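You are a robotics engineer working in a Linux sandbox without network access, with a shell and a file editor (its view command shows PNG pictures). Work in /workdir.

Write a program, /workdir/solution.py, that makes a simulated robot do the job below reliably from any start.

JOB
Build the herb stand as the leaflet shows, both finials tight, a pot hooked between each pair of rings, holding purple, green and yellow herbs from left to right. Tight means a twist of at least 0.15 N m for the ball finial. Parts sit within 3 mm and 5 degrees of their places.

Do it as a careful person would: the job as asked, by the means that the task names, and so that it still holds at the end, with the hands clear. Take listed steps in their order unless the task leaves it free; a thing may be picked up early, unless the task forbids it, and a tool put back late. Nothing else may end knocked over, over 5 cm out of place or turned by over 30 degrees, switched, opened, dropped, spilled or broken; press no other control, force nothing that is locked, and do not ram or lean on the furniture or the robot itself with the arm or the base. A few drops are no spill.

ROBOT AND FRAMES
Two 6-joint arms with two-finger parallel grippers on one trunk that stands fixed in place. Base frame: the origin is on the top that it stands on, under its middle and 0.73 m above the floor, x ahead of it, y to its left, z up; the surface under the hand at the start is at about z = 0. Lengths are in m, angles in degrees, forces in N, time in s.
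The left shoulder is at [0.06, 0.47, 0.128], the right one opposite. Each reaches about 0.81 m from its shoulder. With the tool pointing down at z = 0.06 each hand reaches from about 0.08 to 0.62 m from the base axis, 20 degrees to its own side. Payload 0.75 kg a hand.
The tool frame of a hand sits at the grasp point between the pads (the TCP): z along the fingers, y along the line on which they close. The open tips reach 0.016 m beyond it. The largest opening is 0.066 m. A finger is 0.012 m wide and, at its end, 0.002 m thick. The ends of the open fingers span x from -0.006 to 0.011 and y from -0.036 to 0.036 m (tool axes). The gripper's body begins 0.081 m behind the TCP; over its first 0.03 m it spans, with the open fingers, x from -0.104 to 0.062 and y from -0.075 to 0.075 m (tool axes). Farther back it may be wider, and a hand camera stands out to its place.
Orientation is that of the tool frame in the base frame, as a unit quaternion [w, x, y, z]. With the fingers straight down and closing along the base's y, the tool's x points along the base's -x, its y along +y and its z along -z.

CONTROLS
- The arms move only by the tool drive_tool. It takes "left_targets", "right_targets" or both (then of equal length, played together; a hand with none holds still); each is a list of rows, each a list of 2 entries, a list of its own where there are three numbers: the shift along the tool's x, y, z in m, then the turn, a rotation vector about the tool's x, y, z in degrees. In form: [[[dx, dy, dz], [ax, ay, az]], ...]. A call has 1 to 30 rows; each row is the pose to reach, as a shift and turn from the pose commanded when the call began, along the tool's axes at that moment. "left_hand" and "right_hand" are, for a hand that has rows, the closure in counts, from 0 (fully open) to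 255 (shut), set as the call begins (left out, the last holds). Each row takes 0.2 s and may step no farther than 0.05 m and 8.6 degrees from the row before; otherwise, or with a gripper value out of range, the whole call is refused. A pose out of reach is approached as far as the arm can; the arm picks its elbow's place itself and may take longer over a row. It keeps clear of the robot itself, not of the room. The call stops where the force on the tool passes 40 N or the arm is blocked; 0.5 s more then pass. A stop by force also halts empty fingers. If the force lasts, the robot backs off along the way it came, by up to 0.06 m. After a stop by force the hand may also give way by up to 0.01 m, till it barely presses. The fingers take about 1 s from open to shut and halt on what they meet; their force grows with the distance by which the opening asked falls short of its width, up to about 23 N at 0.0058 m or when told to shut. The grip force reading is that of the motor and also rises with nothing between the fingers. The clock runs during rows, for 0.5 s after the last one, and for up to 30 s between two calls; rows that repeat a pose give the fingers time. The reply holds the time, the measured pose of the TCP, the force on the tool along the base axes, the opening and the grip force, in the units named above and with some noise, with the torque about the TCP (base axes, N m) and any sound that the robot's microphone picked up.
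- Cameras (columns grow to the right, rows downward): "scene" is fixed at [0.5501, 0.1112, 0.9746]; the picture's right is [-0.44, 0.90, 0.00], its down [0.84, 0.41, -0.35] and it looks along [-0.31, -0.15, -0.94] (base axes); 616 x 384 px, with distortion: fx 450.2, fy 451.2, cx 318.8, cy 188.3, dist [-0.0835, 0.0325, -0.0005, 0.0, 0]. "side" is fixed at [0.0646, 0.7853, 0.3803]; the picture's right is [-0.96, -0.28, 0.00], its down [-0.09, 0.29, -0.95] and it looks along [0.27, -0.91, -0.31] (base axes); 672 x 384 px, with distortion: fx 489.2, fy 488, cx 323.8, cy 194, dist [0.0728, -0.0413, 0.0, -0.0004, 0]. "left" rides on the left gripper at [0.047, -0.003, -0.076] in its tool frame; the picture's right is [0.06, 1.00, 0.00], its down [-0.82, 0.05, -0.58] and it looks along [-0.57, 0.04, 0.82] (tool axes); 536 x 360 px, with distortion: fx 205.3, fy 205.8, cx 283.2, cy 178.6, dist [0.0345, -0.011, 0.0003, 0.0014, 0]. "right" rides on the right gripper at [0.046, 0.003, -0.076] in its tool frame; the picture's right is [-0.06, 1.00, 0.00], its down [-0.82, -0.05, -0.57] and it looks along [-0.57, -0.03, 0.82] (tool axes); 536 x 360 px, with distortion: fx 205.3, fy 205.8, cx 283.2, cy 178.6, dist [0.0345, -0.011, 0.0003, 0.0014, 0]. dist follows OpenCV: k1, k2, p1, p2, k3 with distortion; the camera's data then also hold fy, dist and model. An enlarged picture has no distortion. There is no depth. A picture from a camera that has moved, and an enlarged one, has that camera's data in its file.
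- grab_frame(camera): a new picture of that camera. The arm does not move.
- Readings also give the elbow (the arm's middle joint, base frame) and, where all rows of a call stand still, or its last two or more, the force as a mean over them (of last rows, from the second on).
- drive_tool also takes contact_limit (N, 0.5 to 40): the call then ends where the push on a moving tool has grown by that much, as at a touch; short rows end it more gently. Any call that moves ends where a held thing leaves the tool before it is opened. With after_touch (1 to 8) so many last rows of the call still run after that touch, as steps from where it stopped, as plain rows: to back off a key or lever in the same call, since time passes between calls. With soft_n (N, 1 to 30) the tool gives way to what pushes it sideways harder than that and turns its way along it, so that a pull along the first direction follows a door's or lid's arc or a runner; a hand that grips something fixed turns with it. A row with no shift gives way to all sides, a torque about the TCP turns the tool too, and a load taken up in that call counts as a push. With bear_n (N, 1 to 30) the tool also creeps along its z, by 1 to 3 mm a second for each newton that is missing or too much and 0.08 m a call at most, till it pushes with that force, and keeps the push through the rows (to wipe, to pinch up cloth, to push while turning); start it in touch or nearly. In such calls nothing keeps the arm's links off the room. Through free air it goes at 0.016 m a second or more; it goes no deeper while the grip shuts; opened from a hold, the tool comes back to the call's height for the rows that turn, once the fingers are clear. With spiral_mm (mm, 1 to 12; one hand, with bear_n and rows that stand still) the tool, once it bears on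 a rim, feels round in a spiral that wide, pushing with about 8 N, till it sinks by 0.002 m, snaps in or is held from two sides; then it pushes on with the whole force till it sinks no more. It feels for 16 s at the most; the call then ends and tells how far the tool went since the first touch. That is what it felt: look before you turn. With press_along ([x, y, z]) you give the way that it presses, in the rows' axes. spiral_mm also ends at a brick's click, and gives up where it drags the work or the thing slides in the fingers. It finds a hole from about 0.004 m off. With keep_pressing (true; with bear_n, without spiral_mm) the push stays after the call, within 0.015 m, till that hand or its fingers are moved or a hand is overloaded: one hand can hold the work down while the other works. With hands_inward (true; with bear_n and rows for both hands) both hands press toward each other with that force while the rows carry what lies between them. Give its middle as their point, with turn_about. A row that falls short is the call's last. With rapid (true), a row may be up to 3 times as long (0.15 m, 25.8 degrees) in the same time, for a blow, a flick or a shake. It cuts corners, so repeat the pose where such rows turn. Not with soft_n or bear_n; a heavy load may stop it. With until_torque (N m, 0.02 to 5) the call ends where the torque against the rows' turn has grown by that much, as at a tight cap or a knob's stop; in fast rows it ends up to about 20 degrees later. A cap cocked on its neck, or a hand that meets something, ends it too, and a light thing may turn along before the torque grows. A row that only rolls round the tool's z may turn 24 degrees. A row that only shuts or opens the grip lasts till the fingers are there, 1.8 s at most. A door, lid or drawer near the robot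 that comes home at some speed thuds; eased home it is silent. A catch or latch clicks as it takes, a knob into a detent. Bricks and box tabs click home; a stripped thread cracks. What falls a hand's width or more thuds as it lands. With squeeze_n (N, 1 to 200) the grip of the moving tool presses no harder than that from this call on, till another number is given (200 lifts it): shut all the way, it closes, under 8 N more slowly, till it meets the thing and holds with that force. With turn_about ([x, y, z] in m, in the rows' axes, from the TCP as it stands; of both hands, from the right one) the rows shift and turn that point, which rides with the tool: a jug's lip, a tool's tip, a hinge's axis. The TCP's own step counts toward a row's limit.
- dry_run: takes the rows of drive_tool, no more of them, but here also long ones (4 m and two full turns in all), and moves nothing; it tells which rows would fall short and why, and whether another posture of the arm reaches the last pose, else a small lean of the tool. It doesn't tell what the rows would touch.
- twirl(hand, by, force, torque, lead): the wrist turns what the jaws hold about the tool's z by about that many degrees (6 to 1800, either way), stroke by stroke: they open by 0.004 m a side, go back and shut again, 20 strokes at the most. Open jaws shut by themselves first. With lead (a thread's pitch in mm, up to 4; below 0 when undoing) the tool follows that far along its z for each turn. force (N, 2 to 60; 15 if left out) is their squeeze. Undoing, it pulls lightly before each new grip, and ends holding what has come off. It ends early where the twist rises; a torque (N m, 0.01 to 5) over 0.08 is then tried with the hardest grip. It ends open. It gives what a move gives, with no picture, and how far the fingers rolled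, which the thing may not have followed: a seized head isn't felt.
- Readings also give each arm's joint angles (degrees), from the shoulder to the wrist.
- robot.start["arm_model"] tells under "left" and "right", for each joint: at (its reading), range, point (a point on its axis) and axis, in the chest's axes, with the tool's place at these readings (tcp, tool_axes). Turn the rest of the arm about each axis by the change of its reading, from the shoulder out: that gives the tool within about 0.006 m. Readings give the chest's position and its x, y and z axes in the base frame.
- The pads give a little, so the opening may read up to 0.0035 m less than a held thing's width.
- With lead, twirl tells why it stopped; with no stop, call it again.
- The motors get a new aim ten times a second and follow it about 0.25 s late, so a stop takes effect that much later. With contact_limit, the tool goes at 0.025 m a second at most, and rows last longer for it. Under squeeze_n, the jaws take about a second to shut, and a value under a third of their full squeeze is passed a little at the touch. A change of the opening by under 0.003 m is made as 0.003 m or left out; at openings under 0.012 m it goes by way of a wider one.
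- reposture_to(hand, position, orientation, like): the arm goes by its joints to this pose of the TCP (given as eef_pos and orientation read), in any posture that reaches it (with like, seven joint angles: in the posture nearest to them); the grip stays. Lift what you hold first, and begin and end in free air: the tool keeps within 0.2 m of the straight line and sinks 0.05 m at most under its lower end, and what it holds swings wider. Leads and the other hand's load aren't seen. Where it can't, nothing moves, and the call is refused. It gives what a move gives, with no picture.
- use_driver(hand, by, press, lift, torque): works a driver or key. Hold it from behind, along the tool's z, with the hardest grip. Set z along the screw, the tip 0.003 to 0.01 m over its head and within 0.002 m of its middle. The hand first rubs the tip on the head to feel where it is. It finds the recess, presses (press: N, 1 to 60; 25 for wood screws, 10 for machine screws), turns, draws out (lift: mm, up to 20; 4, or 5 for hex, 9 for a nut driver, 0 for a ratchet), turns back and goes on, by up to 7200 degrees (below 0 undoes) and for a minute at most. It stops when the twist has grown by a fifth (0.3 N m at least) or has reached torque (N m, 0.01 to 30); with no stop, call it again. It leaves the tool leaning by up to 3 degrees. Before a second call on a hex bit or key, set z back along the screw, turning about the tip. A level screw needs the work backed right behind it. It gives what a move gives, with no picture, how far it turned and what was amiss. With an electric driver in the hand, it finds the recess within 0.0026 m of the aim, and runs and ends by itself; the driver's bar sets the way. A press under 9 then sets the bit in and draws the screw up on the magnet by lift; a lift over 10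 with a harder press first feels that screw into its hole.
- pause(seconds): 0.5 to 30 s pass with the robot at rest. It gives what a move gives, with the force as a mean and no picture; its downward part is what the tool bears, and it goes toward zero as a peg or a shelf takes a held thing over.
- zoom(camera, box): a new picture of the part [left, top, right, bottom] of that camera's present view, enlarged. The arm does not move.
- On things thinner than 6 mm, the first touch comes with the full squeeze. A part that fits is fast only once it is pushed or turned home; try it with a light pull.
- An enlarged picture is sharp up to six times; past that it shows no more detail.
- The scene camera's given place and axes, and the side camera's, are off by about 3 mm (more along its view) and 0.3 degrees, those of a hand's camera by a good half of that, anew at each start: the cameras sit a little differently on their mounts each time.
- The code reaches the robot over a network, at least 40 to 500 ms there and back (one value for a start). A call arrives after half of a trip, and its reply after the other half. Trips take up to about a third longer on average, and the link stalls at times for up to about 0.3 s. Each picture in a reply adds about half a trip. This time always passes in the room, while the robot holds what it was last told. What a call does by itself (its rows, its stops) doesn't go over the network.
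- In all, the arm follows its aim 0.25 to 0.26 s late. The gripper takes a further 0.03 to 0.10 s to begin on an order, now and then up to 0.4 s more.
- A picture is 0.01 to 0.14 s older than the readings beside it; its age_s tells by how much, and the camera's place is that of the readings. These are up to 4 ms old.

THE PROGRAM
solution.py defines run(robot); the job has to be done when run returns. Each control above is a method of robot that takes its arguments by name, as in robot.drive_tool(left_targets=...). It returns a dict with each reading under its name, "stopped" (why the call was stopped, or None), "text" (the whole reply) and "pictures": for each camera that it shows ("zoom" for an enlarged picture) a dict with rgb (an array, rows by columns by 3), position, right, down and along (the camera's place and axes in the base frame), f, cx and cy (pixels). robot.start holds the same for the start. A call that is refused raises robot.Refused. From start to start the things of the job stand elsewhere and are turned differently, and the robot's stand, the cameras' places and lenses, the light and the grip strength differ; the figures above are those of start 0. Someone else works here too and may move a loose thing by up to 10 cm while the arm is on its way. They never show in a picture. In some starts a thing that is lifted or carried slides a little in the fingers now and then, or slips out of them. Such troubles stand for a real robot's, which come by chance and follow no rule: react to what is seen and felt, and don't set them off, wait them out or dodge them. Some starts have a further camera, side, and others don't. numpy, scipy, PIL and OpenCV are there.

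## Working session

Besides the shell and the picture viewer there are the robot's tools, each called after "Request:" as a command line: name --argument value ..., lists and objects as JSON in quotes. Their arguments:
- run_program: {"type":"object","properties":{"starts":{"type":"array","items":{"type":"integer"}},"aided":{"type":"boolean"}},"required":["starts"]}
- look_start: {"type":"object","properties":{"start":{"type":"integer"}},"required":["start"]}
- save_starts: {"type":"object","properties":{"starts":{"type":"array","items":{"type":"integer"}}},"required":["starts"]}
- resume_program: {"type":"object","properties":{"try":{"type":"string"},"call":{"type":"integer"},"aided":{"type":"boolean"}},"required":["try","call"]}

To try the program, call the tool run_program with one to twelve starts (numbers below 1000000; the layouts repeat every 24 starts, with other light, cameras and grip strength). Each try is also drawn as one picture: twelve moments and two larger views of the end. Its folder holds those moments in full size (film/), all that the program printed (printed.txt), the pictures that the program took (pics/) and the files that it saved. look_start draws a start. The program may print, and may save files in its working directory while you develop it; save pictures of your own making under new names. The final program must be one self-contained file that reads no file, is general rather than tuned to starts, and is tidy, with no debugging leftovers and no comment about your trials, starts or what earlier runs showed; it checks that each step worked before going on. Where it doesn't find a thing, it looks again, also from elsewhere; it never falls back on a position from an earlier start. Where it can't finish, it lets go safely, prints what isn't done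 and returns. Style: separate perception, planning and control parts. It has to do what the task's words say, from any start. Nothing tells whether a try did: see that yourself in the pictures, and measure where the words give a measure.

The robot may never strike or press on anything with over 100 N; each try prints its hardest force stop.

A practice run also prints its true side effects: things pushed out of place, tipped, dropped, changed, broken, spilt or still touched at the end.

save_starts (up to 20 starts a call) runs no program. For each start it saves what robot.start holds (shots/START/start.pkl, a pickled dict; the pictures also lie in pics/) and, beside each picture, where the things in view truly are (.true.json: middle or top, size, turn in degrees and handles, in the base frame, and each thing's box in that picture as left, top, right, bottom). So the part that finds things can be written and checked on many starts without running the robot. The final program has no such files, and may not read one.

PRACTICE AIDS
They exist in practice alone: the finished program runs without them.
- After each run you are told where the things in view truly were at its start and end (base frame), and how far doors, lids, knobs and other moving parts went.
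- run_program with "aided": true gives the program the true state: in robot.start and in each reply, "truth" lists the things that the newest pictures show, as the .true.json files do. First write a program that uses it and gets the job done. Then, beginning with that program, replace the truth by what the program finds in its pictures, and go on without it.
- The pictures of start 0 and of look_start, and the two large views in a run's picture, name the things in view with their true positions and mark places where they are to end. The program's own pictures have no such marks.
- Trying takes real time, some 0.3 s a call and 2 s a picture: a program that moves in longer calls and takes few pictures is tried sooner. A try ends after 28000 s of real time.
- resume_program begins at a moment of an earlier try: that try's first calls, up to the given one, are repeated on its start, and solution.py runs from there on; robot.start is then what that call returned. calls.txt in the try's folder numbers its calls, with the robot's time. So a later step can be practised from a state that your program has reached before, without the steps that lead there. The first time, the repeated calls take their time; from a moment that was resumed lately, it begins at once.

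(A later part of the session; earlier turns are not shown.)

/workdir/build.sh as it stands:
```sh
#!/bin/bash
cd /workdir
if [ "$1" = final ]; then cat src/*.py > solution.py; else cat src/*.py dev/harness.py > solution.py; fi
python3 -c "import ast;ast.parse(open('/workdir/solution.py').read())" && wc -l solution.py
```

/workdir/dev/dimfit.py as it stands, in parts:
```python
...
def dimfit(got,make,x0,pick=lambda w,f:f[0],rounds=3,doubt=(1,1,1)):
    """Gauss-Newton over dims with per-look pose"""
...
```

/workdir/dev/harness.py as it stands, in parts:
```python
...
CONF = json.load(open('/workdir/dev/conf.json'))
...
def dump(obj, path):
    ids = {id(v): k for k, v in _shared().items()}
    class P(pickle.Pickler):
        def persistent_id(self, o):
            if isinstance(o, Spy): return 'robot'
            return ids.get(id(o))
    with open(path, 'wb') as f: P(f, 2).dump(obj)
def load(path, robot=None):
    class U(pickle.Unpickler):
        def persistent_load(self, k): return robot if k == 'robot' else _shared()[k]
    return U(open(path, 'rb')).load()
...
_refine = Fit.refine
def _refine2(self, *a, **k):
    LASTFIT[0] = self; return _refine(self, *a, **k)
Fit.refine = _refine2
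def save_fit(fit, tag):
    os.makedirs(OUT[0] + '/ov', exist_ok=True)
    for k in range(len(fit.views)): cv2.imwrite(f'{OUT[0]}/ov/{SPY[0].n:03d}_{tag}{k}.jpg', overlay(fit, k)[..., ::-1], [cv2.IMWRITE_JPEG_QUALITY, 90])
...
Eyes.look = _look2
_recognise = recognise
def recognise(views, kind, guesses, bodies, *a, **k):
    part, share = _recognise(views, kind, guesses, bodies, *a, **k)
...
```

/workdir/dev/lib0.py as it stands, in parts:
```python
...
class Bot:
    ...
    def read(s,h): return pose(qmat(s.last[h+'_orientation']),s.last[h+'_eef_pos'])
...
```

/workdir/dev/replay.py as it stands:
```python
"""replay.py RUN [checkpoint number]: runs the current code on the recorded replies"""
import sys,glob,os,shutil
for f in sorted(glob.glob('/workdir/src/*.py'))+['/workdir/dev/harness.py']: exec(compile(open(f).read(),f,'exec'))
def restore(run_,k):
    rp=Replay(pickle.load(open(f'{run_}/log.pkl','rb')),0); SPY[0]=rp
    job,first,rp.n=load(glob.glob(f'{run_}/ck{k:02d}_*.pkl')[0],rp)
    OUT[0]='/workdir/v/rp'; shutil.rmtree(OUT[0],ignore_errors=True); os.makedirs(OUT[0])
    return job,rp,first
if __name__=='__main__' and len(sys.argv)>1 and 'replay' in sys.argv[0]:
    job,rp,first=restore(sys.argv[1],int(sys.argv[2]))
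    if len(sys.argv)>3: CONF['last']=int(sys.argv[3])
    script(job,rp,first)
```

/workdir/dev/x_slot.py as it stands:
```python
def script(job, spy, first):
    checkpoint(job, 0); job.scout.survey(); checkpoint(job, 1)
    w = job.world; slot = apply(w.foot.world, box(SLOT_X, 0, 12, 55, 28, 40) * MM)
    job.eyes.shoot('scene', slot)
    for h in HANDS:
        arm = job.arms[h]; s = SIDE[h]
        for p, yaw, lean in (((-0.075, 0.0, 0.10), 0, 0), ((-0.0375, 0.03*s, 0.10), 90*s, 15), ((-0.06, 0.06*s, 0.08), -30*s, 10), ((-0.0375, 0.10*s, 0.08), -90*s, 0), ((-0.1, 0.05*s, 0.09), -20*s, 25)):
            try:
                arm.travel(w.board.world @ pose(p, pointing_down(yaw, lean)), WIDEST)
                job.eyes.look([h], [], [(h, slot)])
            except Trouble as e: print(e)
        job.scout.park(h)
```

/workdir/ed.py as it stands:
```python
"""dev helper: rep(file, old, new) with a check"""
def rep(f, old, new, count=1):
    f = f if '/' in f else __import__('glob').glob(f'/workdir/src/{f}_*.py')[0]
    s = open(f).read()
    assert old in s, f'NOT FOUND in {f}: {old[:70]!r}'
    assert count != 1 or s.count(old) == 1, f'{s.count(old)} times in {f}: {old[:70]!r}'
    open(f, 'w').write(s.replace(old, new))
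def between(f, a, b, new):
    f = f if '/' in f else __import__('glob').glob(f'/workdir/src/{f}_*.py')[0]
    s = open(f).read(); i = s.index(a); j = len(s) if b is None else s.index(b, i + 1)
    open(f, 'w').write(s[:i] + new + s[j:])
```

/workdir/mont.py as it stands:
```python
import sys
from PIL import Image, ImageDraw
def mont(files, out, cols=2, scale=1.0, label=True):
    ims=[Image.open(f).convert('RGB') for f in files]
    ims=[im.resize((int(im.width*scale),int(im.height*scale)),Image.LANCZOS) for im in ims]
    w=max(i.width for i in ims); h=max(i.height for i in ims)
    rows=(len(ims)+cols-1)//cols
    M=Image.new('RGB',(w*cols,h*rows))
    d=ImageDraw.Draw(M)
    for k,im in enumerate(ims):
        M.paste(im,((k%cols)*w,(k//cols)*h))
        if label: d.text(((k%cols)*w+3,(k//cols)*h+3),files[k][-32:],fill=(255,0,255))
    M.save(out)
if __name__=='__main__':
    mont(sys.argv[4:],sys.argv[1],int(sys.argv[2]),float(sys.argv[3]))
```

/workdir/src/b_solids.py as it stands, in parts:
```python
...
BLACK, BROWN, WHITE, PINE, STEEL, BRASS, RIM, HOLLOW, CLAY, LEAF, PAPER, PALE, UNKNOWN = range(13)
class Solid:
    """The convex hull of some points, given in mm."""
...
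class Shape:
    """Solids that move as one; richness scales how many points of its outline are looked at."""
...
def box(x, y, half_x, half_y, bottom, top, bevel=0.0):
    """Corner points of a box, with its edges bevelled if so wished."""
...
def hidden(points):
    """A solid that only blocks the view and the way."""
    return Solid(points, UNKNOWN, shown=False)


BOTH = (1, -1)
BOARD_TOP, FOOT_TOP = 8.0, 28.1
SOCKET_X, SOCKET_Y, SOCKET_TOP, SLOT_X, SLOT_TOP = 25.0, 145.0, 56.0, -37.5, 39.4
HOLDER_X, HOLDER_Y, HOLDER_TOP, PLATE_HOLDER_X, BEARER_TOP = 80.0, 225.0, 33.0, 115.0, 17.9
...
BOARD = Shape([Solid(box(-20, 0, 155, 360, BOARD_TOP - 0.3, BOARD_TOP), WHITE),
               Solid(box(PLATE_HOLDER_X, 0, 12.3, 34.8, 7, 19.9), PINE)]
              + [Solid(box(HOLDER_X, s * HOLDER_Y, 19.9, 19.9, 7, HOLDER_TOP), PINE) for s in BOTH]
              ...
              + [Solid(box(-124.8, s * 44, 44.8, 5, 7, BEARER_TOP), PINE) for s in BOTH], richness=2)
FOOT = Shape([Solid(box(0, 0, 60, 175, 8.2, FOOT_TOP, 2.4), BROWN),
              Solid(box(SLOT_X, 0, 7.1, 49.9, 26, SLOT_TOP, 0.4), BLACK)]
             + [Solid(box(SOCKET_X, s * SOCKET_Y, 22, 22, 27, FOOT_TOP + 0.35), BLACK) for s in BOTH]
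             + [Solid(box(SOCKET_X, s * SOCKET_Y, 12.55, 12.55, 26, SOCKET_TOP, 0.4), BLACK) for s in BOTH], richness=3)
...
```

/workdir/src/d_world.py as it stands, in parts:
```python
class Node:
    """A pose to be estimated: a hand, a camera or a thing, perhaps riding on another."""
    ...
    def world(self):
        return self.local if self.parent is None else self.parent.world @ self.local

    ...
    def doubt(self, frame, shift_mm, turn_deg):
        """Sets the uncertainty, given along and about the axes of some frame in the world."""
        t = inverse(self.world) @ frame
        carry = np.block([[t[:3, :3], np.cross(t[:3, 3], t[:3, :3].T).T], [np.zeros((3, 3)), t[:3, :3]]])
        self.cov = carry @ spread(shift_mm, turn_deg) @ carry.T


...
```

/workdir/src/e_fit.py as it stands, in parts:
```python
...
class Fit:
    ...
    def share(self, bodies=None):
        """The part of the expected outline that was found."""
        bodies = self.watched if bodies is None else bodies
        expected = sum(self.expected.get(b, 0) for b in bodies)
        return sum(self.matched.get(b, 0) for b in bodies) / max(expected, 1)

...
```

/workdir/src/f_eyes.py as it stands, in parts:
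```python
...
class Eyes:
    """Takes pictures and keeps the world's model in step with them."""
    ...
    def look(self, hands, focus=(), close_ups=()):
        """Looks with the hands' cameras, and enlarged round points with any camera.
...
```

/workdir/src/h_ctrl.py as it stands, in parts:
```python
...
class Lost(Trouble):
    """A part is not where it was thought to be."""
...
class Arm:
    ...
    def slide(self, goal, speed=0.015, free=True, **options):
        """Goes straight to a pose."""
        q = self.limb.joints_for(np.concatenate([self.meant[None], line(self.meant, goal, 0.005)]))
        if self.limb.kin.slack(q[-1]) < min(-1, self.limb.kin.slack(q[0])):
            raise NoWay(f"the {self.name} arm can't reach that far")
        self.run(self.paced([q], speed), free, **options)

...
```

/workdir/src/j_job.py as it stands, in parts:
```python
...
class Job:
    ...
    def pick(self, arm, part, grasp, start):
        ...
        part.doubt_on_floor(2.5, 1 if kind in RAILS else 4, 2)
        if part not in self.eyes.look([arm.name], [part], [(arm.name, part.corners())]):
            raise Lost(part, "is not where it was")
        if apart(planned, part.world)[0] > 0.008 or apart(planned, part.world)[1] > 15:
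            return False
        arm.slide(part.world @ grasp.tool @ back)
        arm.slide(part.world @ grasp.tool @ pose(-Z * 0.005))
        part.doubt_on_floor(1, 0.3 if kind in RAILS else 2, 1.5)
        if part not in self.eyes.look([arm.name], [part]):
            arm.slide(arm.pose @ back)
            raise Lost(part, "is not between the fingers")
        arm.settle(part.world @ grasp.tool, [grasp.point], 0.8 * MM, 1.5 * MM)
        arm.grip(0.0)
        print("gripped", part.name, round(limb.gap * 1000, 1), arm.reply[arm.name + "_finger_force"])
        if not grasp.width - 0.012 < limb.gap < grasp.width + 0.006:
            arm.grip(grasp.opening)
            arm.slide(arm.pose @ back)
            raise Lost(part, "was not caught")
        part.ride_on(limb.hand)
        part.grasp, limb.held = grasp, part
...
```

View /workdir/v/m.png

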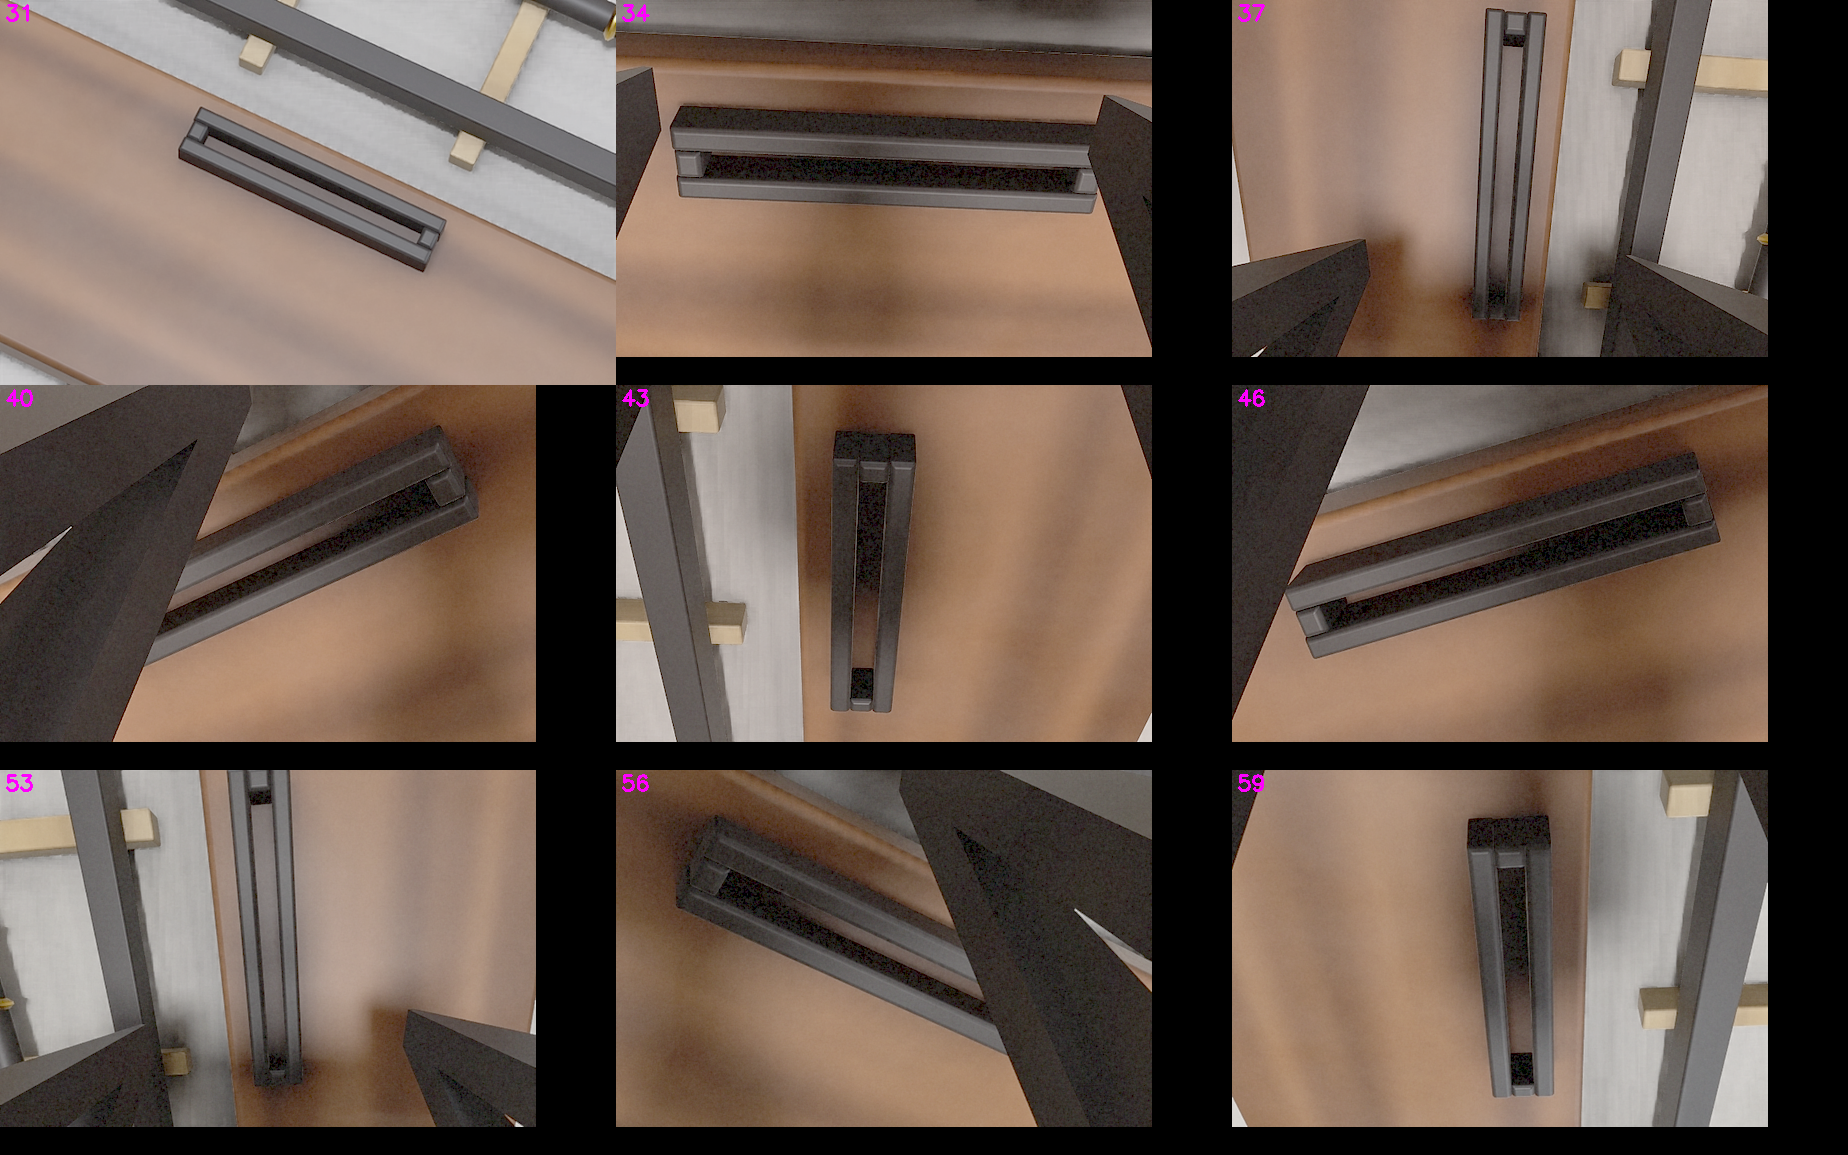

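```bash
cd /workdir; cat > dev/t9.py <<'E'
exec(open('/workdir/dev/dimfit.py').read())
def mk(lx,lw,gw,ll,gl,lz,sx=25,sy=145,sw=12.55,sz=56,fx=60,fy=175,fz=28.1):
    return Shape([Solid(box(0,0,fx,fy,8.2,fz,2.4),BROWN)]+[Solid(box(lx+s*(lw+gw)/2,0,(lw-gw)/2,ll,26,lz,.6),BLACK) for s in BOTH]+[Solid(box(lx,s*(ll+gl)/2,gw+.3,(ll-gl)/2,26,lz,.6),BLACK) for s in BOTH]
      +[Solid(box(sx,s*sy,22,22,27,fz+.35),BLACK) for s in BOTH]+[Solid(box(sx,s*sy,sw,sw,26,sz,.4),BLACK) for s in BOTH],richness=3)
job,rp,first=restore('runs/016_start0',0); job.world.foot=None
import copy
FOOT.__dict__.update(mk(-40,9.6,3.6,49.9,43.6,39.4).__dict__)
CONF['script']='x_slot.py'
got=[]; base=Eyes.look
def l2(self,hands,focus=(),close_up=(),**k):
    s=base(self,hands,focus,close_up,**k)
    dump((self.latest,self.world,list(focus)),'/tmp/c.pkl'); got.append(load('/tmp/c.pkl')); return s
Eyes.look=l2
so=sys.stdout; sys.stdout=io.StringIO(); script(job,rp,first); txt=sys.stdout.getvalue(); sys.stdout=so
print(''.join(l+'\n' for l in txt.split('\n') if 'look' in l))
Node.doubt_on_floor=lambda s,a,b,c: s.doubt(s.world,a,b)
for v,w,f in got: w.foot.parent=None; w.foot.local=w.board.world.copy()
dimfit(got,mk,(-40,9.6,3.6,49.9,43.6,39.4,25,145,12.55,56,60,175,28.1),pick=lambda w,f:w.foot,rounds=4,doubt=(1,.3,1))
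E
python3 dev/t9.py; python3 mont.py v/m.png 3 1.0 v/rp/ov/0{34,37,40,43,46,53}_look1.jpg
```

```text
Traceback (most recent call last):
  File "/workdir/dev/t9.py", line 14, in <module>
    so=sys.stdout; sys.stdout=io.StringIO(); script(job,rp,first); txt=sys.stdout.getvalue(); sys.stdout=so
                                             ~~~~~~^^^^^^^^^^^^^^
  File "<string>", line 2, in script
  File "/workdir/src/i_job.py", line 48, in survey
    self.search()
    ~~~~~~~~~~~^^
  File "/workdir/src/i_job.py", line 69, in search
    self.eyes.spot(camera, view, kind, count, near, 0.15 if likely else 0.7)
    ~~~~~~~~~~~~~~^^^^^^^^^^^^^^^^^^^^^^^^^^^^^^^^^^^^^^^^^^^^^^^^^^^^^^^^^^
  File "/workdir/src/f_eyes.py", line 261, in spot
    close = self.shoot(camera, np.concatenate([points, middle + np.kron([[1], [-1]], np.eye(3)) * 0.05]))
  File "/workdir/src/f_eyes.py", line 142, in shoot
    picture = self.robot.zoom(camera=camera, box=np.round(np.r_[corner, corner + size]).astype(int).tolist())["pictures"]["zoom"]
              ~~~~~~~~~~~~~~~^^^^^^^^^^^^^^^^^^^^^^^^^^^^^^^^^^^^^^^^^^^^^^^^^^^^^^^^^^^^^^^^^^^^^^^^^^^^^^^^
  File "/workdir/dev/harness.py", line 51, in call
    assert was == name, f'replay diverged at {s.n}: {was} vs {name}'
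           ^^^^^^^^^^^
AssertionError: replay diverged at 21: drive_tool vs zoom
Traceback (most recent call last):
  File "/workdir/mont.py", line 15, in <module>
    mont(sys.argv[4:],sys.argv[1],int(sys.argv[2]),float(sys.argv[3]))
    ~~~~^^^^^^^^^^^^^^^^^^^^^^^^^^^^^^^^^^^^^^^^^^^^^^^^^^^^^^^^^^^^^^
  File "/workdir/mont.py", line 4, in mont
    ims=[Image.open(f).convert('RGB') for f in files]
         ~~~~~~~~~~^^^
FileNotFoundError: [Errno 2] No such file or directory: 'v/rp/ov/034_look1.jpg'
```

View /workdir/v/m.png

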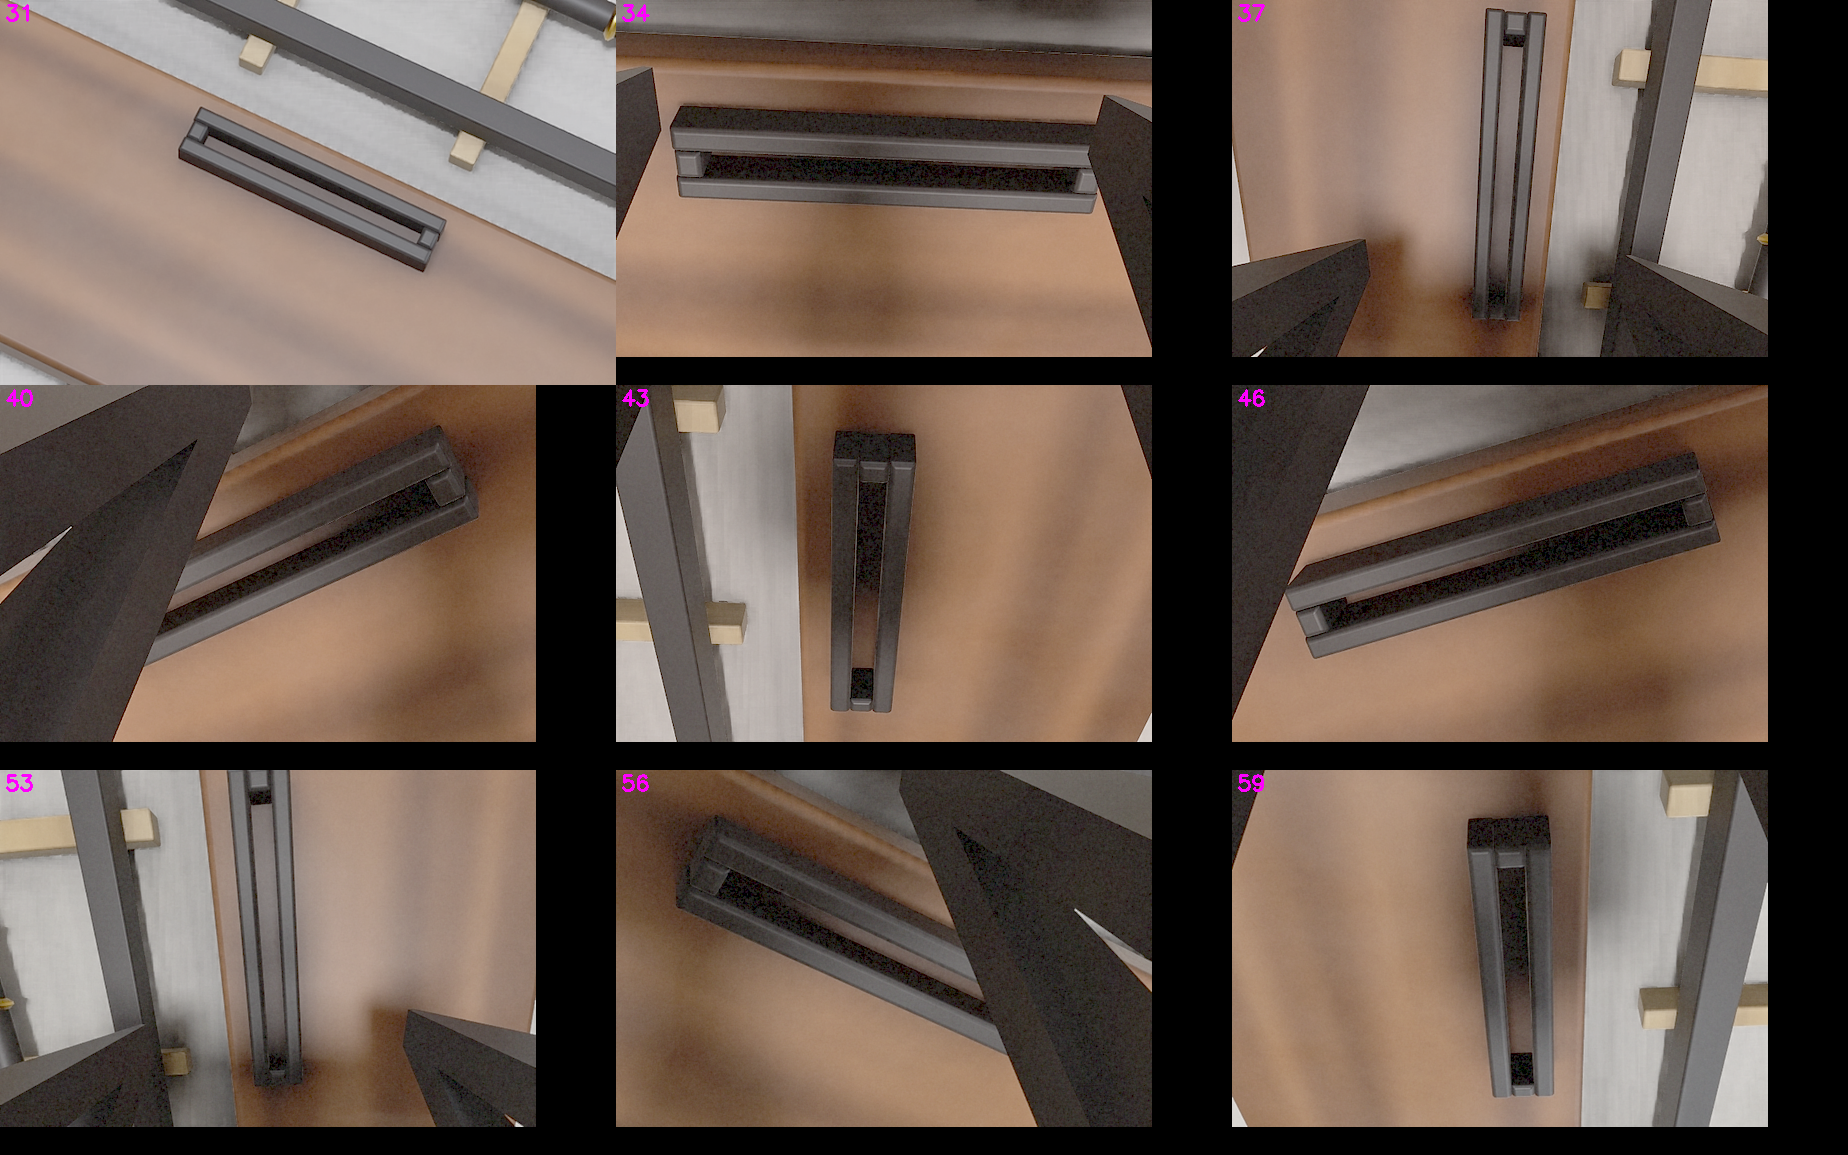

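```bash
cd /workdir; sed -i 's/^    checkpoint(job, 0); job.scout.survey(); checkpoint(job, 1)/    if first == 0: checkpoint(job, 0); job.scout.survey(); checkpoint(job, 1)/' dev/x_slot.py; sed -i "s/restore('runs\/016_start0',0); job.world.foot=None/restore('runs\/016_start0',1)/" dev/t9.py; python3 dev/t9.py && python3 mont.py v/m.png 3 1.0 v/rp/ov/0{34,37,40,43,46,53}_look1.jpg
```

```text
   [34] look l d2.8/0.36 marks 0.73
   [37] look l d1.1/0.58 marks 0.87
   [40] look l d0.5/0.13 marks 0.84
   [43] look l d0.8/0.36 marks 0.88
   [46] look l d1.3/0.33 marks 0.86
   [50] look r d1.6/0.33 marks 0.83
   [53] look r d1.0/0.42 marks 0.88
   [56] look r d1.1/0.32 marks 0.83
   [59] look r d0.7/0.32 marks 0.81
   [62] look r d0.5/0.31 marks 0.82

[-40.21   9.53   3.62  50.01  43.85  39.01  25.2  145.66  12.64  55.37  60.29 175.82  27.41] +- [0.07 0.02 0.01 0.08 0.14 0.11 0.11 0.25 0.07 0.21 0.1  0.27 0.2 ] [0.73, 0.87, 0.82, 0.86, 0.85, 0.87, 0.93, 0.82, 0.8, 0.8]
[-40.21   9.5    3.63  50.04  43.96  38.9   25.08 145.64  12.64  55.26  60.25 175.75  27.26] +- [0.07 0.02 0.01 0.08 0.11 0.08 0.08 0.22 0.07 0.16 0.09 0.25 0.15] [0.86, 0.88, 0.85, 0.9, 0.85, 0.91, 0.93, 0.81, 0.82, 0.81]
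[-40.18   9.48   3.62  49.98  43.97  38.81  25.01 145.43  12.64  55.09  60.19 175.54  27.1 ] +- [0.07 0.02 0.01 0.08 0.12 0.08 0.08 0.22 0.06 0.15 0.09 0.25 0.15] [0.87, 0.87, 0.83, 0.91, 0.86, 0.89, 0.93, 0.79, 0.83, 0.81]
[-40.13   9.46   3.62  49.89  43.91  38.74  24.96 145.2   12.61  54.96  60.12 175.3   26.95] +- [0.07 0.02 0.01 0.08 0.09 0.08 0.08 0.22 0.06 0.15 0.09 0.25 0.14] [0.88, 0.87, 0.83, 0.91, 0.86, 0.89, 0.92, 0.8, 0.83, 0.82]
```

View /workdir/v/m.png

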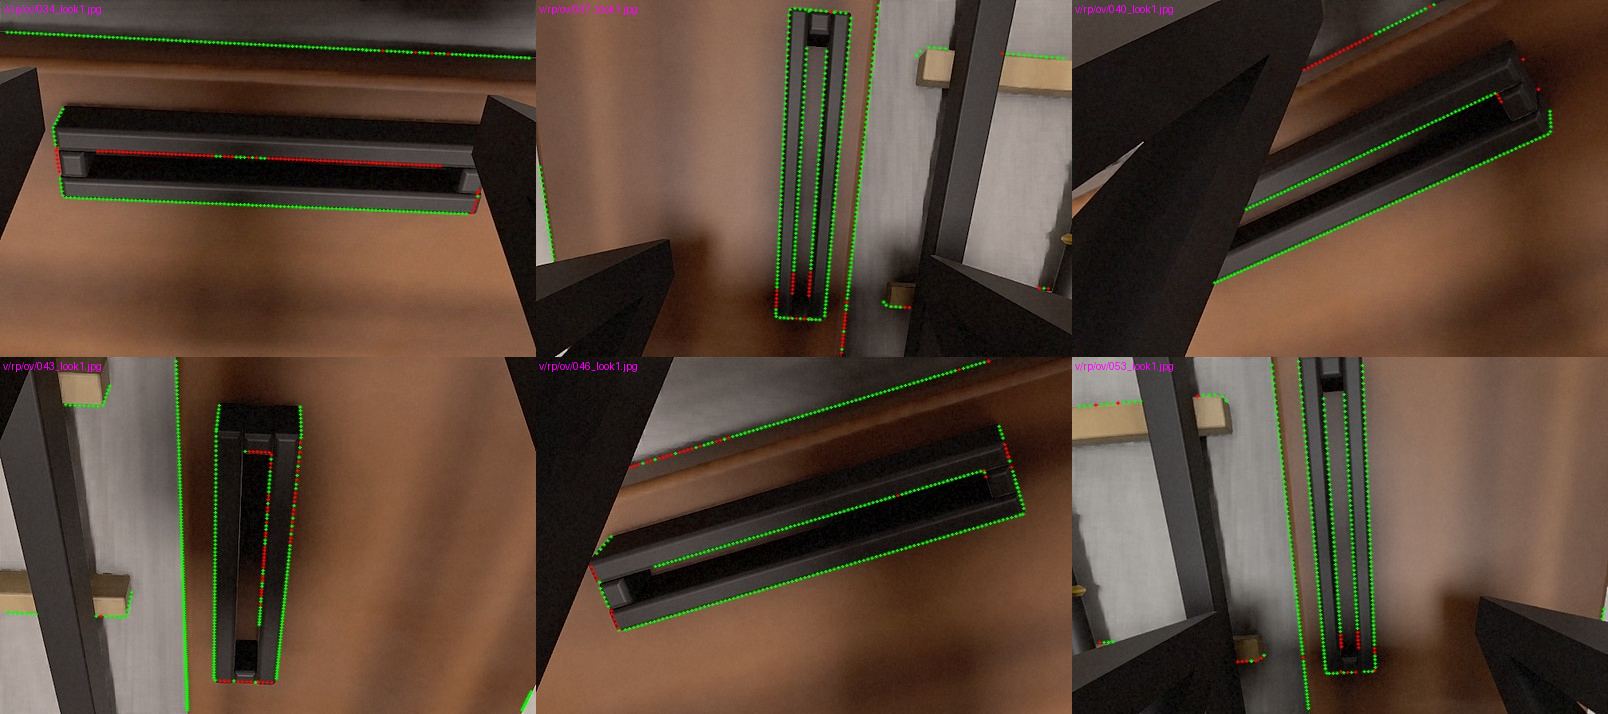

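```bash
cd /workdir; python3 - <<'E'
from ed import *
rep('b',"SLOT_X, SLOT_TOP = 25.0, 145.0, 56.0, -37.5, 39.4","SLOT_X, SLOT_TOP = 25.0, 145.0, 56.0, -40.0, 40.0")
rep('b',"""FOOT = Shape([Solid(box(0, 0, 60, 175, 8.2, FOOT_TOP, 2.4), BROWN),
              Solid(box(SLOT_X, 0, 7.1, 49.9, 26, SLOT_TOP, 0.4), BLACK)]
""","""FOOT = Shape([Solid(box(0, 0, 60, 175, 8.2, FOOT_TOP, 2.4), BROWN)]
             + [Solid(box(*wall, FOOT_TOP - 0.3, SLOT_TOP, 0.5), BLACK) for s in BOTH
                for wall in ((SLOT_X + s * 6.6, 0, 3, 49.9), (SLOT_X, s * 46.9, 4.1, 3))]
""")
rep('dev/harness.py',"_recognise = recognise\n","""_follow = Eyes.follow
def _follow2(self, views, part, *a, **k):
    ok = _follow(self, views, part, *a, **k); fit = LASTFIT[0]
    if not ok and getattr(fit, 'outlines', None):
        keep = part.local; part.local = fit.end[0]; save_fit(fit, 'miss'); part.local = keep
        print(f'   [{SPY[0].n}] missed {part.name}: {fit.share():.2f}/{fit.expected.get(part)}')
    return ok
Eyes.follow = _follow2
_recognise = recognise
""")
rep('dev/harness.py',"    LASTFIT[0] = self; return _refine(self, *a, **k)","    LASTFIT[0] = self; _refine(self, *a, **k); self.end = [n.local for n in self.free]; return self")
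E
echo '{"last":5}' > dev/conf.json; python3 dev/replay.py runs/015_start1 3 2>&1 | grep -v "^ *File\|^  *[~^]" | head; ls v/rp/ov
```

```text
=== step 3 name plate at call 112 t 0
name plate -> name plate: right lean 0 direct
   [115] look r d0.9/0.19 marks 0.91 | name plate 0.87/109 d1.1/1.0
   [118] missed name plate: 0.58/91
   [118] look r d0.5/0.06 marks 0.86 | name plate UNSEEN
Traceback (most recent call last):
115_look0.jpg
115_look1.jpg
118_look0.jpg
118_miss0.jpg
```

```bash
cd /workdir; python3 - <<'E'
import cv2,numpy as np
a=cv2.imread('v/rp/ov/118_miss0.jpg')[20:240,220:350]; b=cv2.imread('v/rp/ov/115_look1.jpg')
a=cv2.resize(a,None,fx=3,fy=3,interpolation=cv2.INTER_CUBIC); b=cv2.resize(b,None,fx=660/360,fy=660/360,interpolation=cv2.INTER_CUBIC)
cv2.imwrite('v/m.png',np.hstack([a,b]))
E
```

```text
Traceback (most recent call last):
  File "<stdin>", line 4, in <module>
ValueError: all the input array dimensions except for the concatenation axis must match exactly, but along dimension 0, the array at index 0 has size 660 and the array at index 1 has size 654
```

View /workdir/v/m.png

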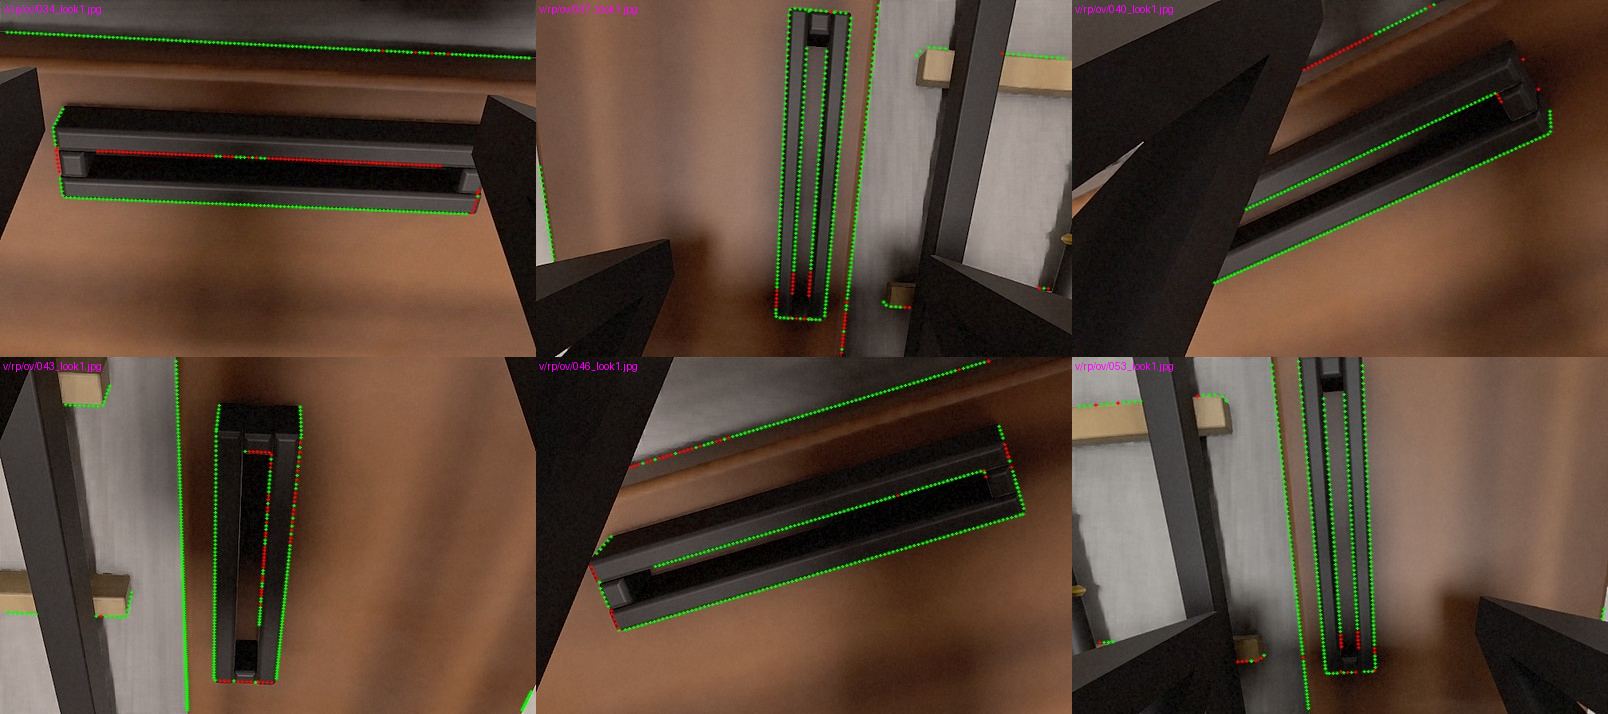

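```bash
cd /workdir; rm -f v/m.png; python3 - <<'E'
import cv2,numpy as np
a=cv2.imread('v/rp/ov/118_miss0.jpg')[20:240,220:350]; b=cv2.imread('v/rp/ov/115_look1.jpg')
a=cv2.resize(a,(390,660),interpolation=cv2.INTER_CUBIC); b=cv2.resize(b,(985,660),interpolation=cv2.INTER_CUBIC)
cv2.imwrite('v/m.png',np.hstack([a,b]))
E
```

```text
(no output)
```

View /workdir/v/m.png

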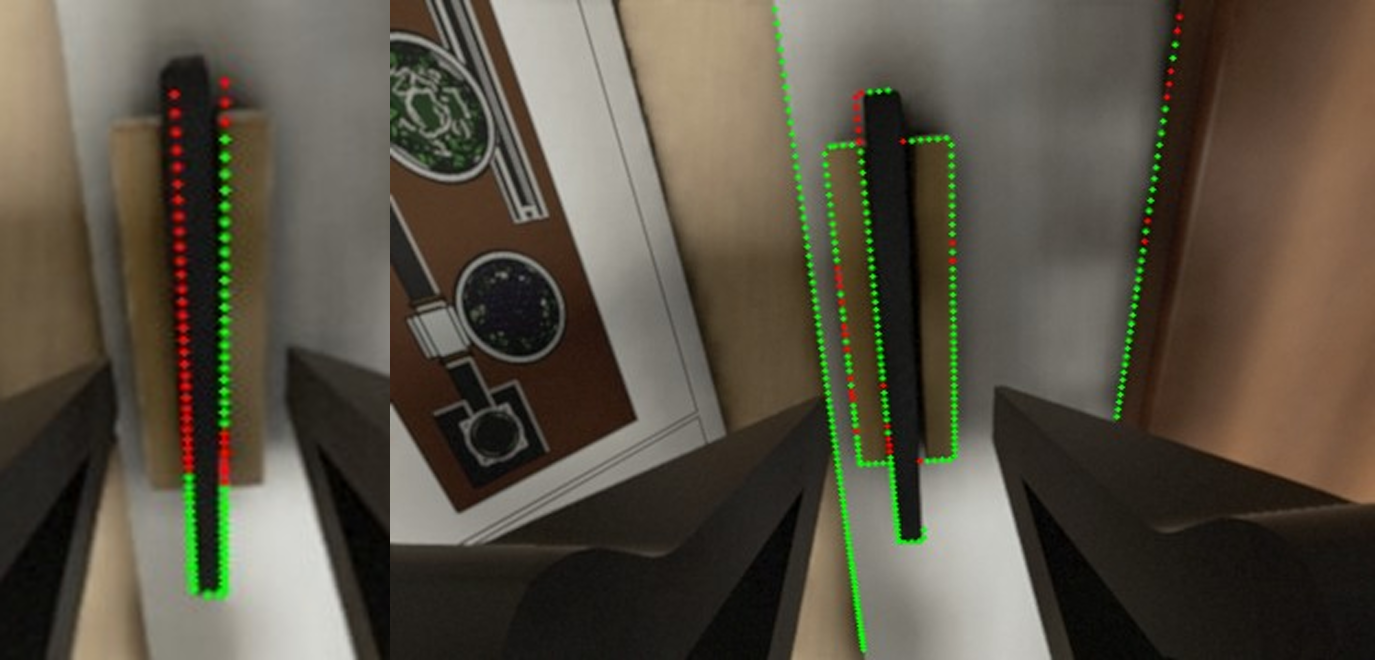

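```bash
cd /workdir; python3 - <<'E'
from ed import *
rep('b',"""               Solid(box(PLATE_HOLDER_X, 0, 12.3, 34.8, 7, 19.9), PINE)]""","""               Solid(box(PLATE_HOLDER_X, 0, 12.3, 34.8, 7, 19.9), PINE), hidden(box(PLATE_HOLDER_X, 0, 5.5, 34.85, 7, 19.95))]""")
rep('j',"""        if part not in self.eyes.look([arm.name], [part]):
            arm.slide(arm.pose @ back)
            raise Lost(part, "is not between the fingers")
""","""        self.eyes.look([arm.name], [part])
""")
E
./build.sh
```

```text
1922 solution.py
```

Request:
run_program --starts '[0,1,5]' --aided true

```text
start 0: the program ran to its end; ended at 356 s after 267 calls; force stops 0; side effects: none; picture: runs/017_start0/film.png
truly, at the start (base frame, m): name plate middle [0.425, 0.017, 0.026], turned -90.0 degrees; square post middle [0.39, -0.208, 0.086], turned -90.0 degrees; square rail middle [0.214, 0.017, 0.026], turned -90.0 degrees; hanging pot middle [0.37, 0.321, 0.049], turned -69.0 degrees; round rail middle [0.156, 0.017, 0.024], turned -90.0 degrees; purple lavender bunch middle [0.142, -0.242, 0.06], turned 77.0 degrees; yellow camomile bunch middle [0.403, -0.287, 0.06], turned -136.0 degrees; hanging pot middle [0.261, 0.337, 0.049], turned -90.0 degrees; green basil bunch middle [0.229, -0.338, 0.06], turned -76.0 degrees; square post middle [0.39, 0.242, 0.086], turned -90.0 degrees; hanging pot middle [0.216, 0.242, 0.049], turned -90.0 degrees; ball finial middle [0.316, 0.257, 0.021], turned 81.0 degrees; ball finial middle [0.31, -0.208, 0.027], turned -90.0 degrees; herb stand foot middle [0.31, 0.017, 0.032], turned -90.0 degrees; white work board middle [0.29, 0.017, 0.017], turned -90.0 degrees; leaflet middle [0.59, -0.017,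 0.133], turned -90.0 degrees
truly, at the end (base frame, m): name plate middle [0.271, 0.017, 0.046], turned -90.0 degrees; square post middle [0.335, -0.128, 0.106], turned 0.0 degrees; square rail middle [0.336, 0.017, 0.105], turned -90.0 degrees; hanging pot middle [0.37, 0.321, 0.049], turned -69.0 degrees; round rail middle [0.335, 0.017, 0.166], turned -90.0 degrees; purple lavender bunch middle [0.142, -0.242, 0.06], turned 77.0 degrees; yellow camomile bunch middle [0.403, -0.287, 0.06], turned -136.0 degrees; hanging pot middle [0.261, 0.337, 0.049], turned -90.0 degrees; green basil bunch middle [0.229, -0.338, 0.06], turned -76.0 degrees; square post middle [0.335, 0.162, 0.106], turned 180.0 degrees; hanging pot middle [0.216, 0.242, 0.049], turned -90.0 degrees; ball finial middle [0.316, 0.257, 0.021], turned 81.0 degrees; ball finial middle [0.31, -0.208, 0.027], turned -90.0 degrees; herb stand foot middle [0.31, 0.017, 0.032], turned -90.0 degrees; white work board middle [0.29, 0.017, 0.017], turned -90.0 degrees; leaflet middle [0.59, -0.017, 0.133], turned -90.0 degrees

start 1: the program ran to its end; ended at 319 s after 241 calls; force stops 0; side effects: none; picture: runs/017_start1/film.png
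truly, at the start (base frame, m): name plate middle [0.375, -0.033, 0.026], turned -90.0 degrees; square post middle [0.34, -0.258, 0.086], turned -90.0 degrees; square rail middle [0.154, -0.06, 0.026], turned 88.0 degrees; hanging pot middle [0.316, 0.281, 0.049], turned 31.0 degrees; round rail middle [0.106, -0.033, 0.024], turned -90.0 degrees; purple lavender bunch middle [0.194, -0.376, 0.06], turned -176.0 degrees; yellow camomile bunch middle [0.334, -0.382, 0.06], turned 61.0 degrees; hanging pot middle [0.211, 0.287, 0.049], turned -90.0 degrees; green basil bunch middle [0.097, -0.297, 0.06], turned -82.0 degrees; square post middle [0.34, 0.192, 0.086], turned -90.0 degrees; hanging pot middle [0.166, 0.192, 0.049], turned -90.0 degrees; ball finial middle [0.26, 0.192, 0.027], turned -90.0 degrees; ball finial middle [0.26, -0.258, 0.027], turned -90.0 degrees; herb stand foot middle [0.26, -0.033, 0.032], turned -90.0 degrees; white work board middle [0.24, -0.033, 0.017], turned -90.0 degrees; leaflet middle [0.521, 0.057, 0.133], turned -89.0 degrees
truly, at the end (base frame, m): name plate middle [0.221, -0.032, 0.051], turned -90.0 degrees; square post middle [0.285, -0.178, 0.106], turned 0.0 degrees; square rail middle [0.285, -0.033, 0.105], turned 90.0 degrees; hanging pot middle [0.317, 0.281, 0.049], turned 31.0 degrees; round rail middle [0.106, -0.033, 0.024], turned -90.0 degrees; purple lavender bunch middle [0.194, -0.376, 0.06], turned -176.0 degrees; yellow camomile bunch middle [0.334, -0.382, 0.06], turned 61.0 degrees; hanging pot middle [0.211, 0.287, 0.049], turned -90.0 degrees; green basil bunch middle [0.097, -0.297, 0.06], turned -82.0 degrees; square post middle [0.285, 0.112, 0.106], turned 180.0 degrees; hanging pot middle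 [0.166, 0.192, 0.049], turned -90.0 degrees; ball finial middle [0.26, 0.192, 0.027], turned -90.0 degrees; ball finial middle [0.26, -0.258, 0.027], turned -90.0 degrees; herb stand foot middle [0.26, -0.033, 0.032], turned -90.0 degrees; white work board middle [0.24, -0.033, 0.017], turned -90.0 degrees; leaflet middle [0.521, 0.057, 0.133], turned -89.0 degrees

start 5: the program ran to its end; ended at 519 s after 402 calls; force stops 0; side effects: none; picture: runs/017_start5/film.png
truly, at the start (base frame, m): name plate middle [0.425, 0.017, 0.026], turned -90.0 degrees; square post middle [0.39, -0.208, 0.086], turned -90.0 degrees; square rail middle [0.214, 0.017, 0.026], turned -90.0 degrees; hanging pot middle [0.376, 0.337, 0.049], turned -90.0 degrees; round rail middle [0.156, 0.017, 0.024], turned -90.0 degrees; purple lavender bunch middle [0.305, -0.322, 0.06], turned -173.0 degrees; yellow camomile bunch middle [0.421, -0.314, 0.06], turned -49.0 degrees; hanging pot middle [0.261, 0.337, 0.049], turned -90.0 degrees; green basil bunch middle [0.168, -0.338, 0.06], turned -108.0 degrees; square post middle [0.39, 0.242, 0.086], turned -90.0 degrees; hanging pot middle [0.216, 0.242, 0.049], turned -90.0 degrees; ball finial middle [0.31, 0.242, 0.027], turned -90.0 degrees; ball finial middle [0.31, -0.208, 0.027], turned -90.0 degrees; herb stand foot middle [0.31, 0.017, 0.032], turned -90.0 degrees; white work board middle [0.29, 0.017, 0.017], turned -90.0 degrees; leaflet middle [0.571, 0.031, 0.133], turned -88.0 degrees
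truly, at the end (base frame, m): name plate middle [0.27, 0.016, 0.046], turned -90.0 degrees; square post middle [0.335, -0.128, 0.106], turned 0.0 degrees; square rail middle [0.335, 0.017, 0.105], turned -90.0 degrees; hanging pot middle [0.376, 0.337, 0.049], turned -90.0 degrees; round rail middle [0.335, 0.017, 0.166], turned -90.0 degrees; purple lavender bunch middle [0.305, -0.322, 0.06], turned -172.0 degrees; yellow camomile bunch middle [0.421, -0.314, 0.06], turned -49.0 degrees; hanging pot middle [0.261, 0.337, 0.049], turned -90.0 degrees; green basil bunch middle [0.168, -0.338, 0.06], turned -108.0 degrees; square post middle [0.335, 0.162, 0.106], turned -180.0 degrees; hanging pot middle [0.216, 0.242, 0.049], turned -90.0 degrees; ball finial middle [0.31, 0.242, 0.027], turned -90.0 degrees; ball finial middle [0.31, -0.208, 0.027], turned -90.0 degrees; herb stand foot middle [0.31, 0.017, 0.032], turned -90.0 degrees; white work board middle [0.29, 0.017, 0.017], turned -90.0 degrees; leaflet middle [0.571, 0.031, 0.133], turned -88.0 degrees
```

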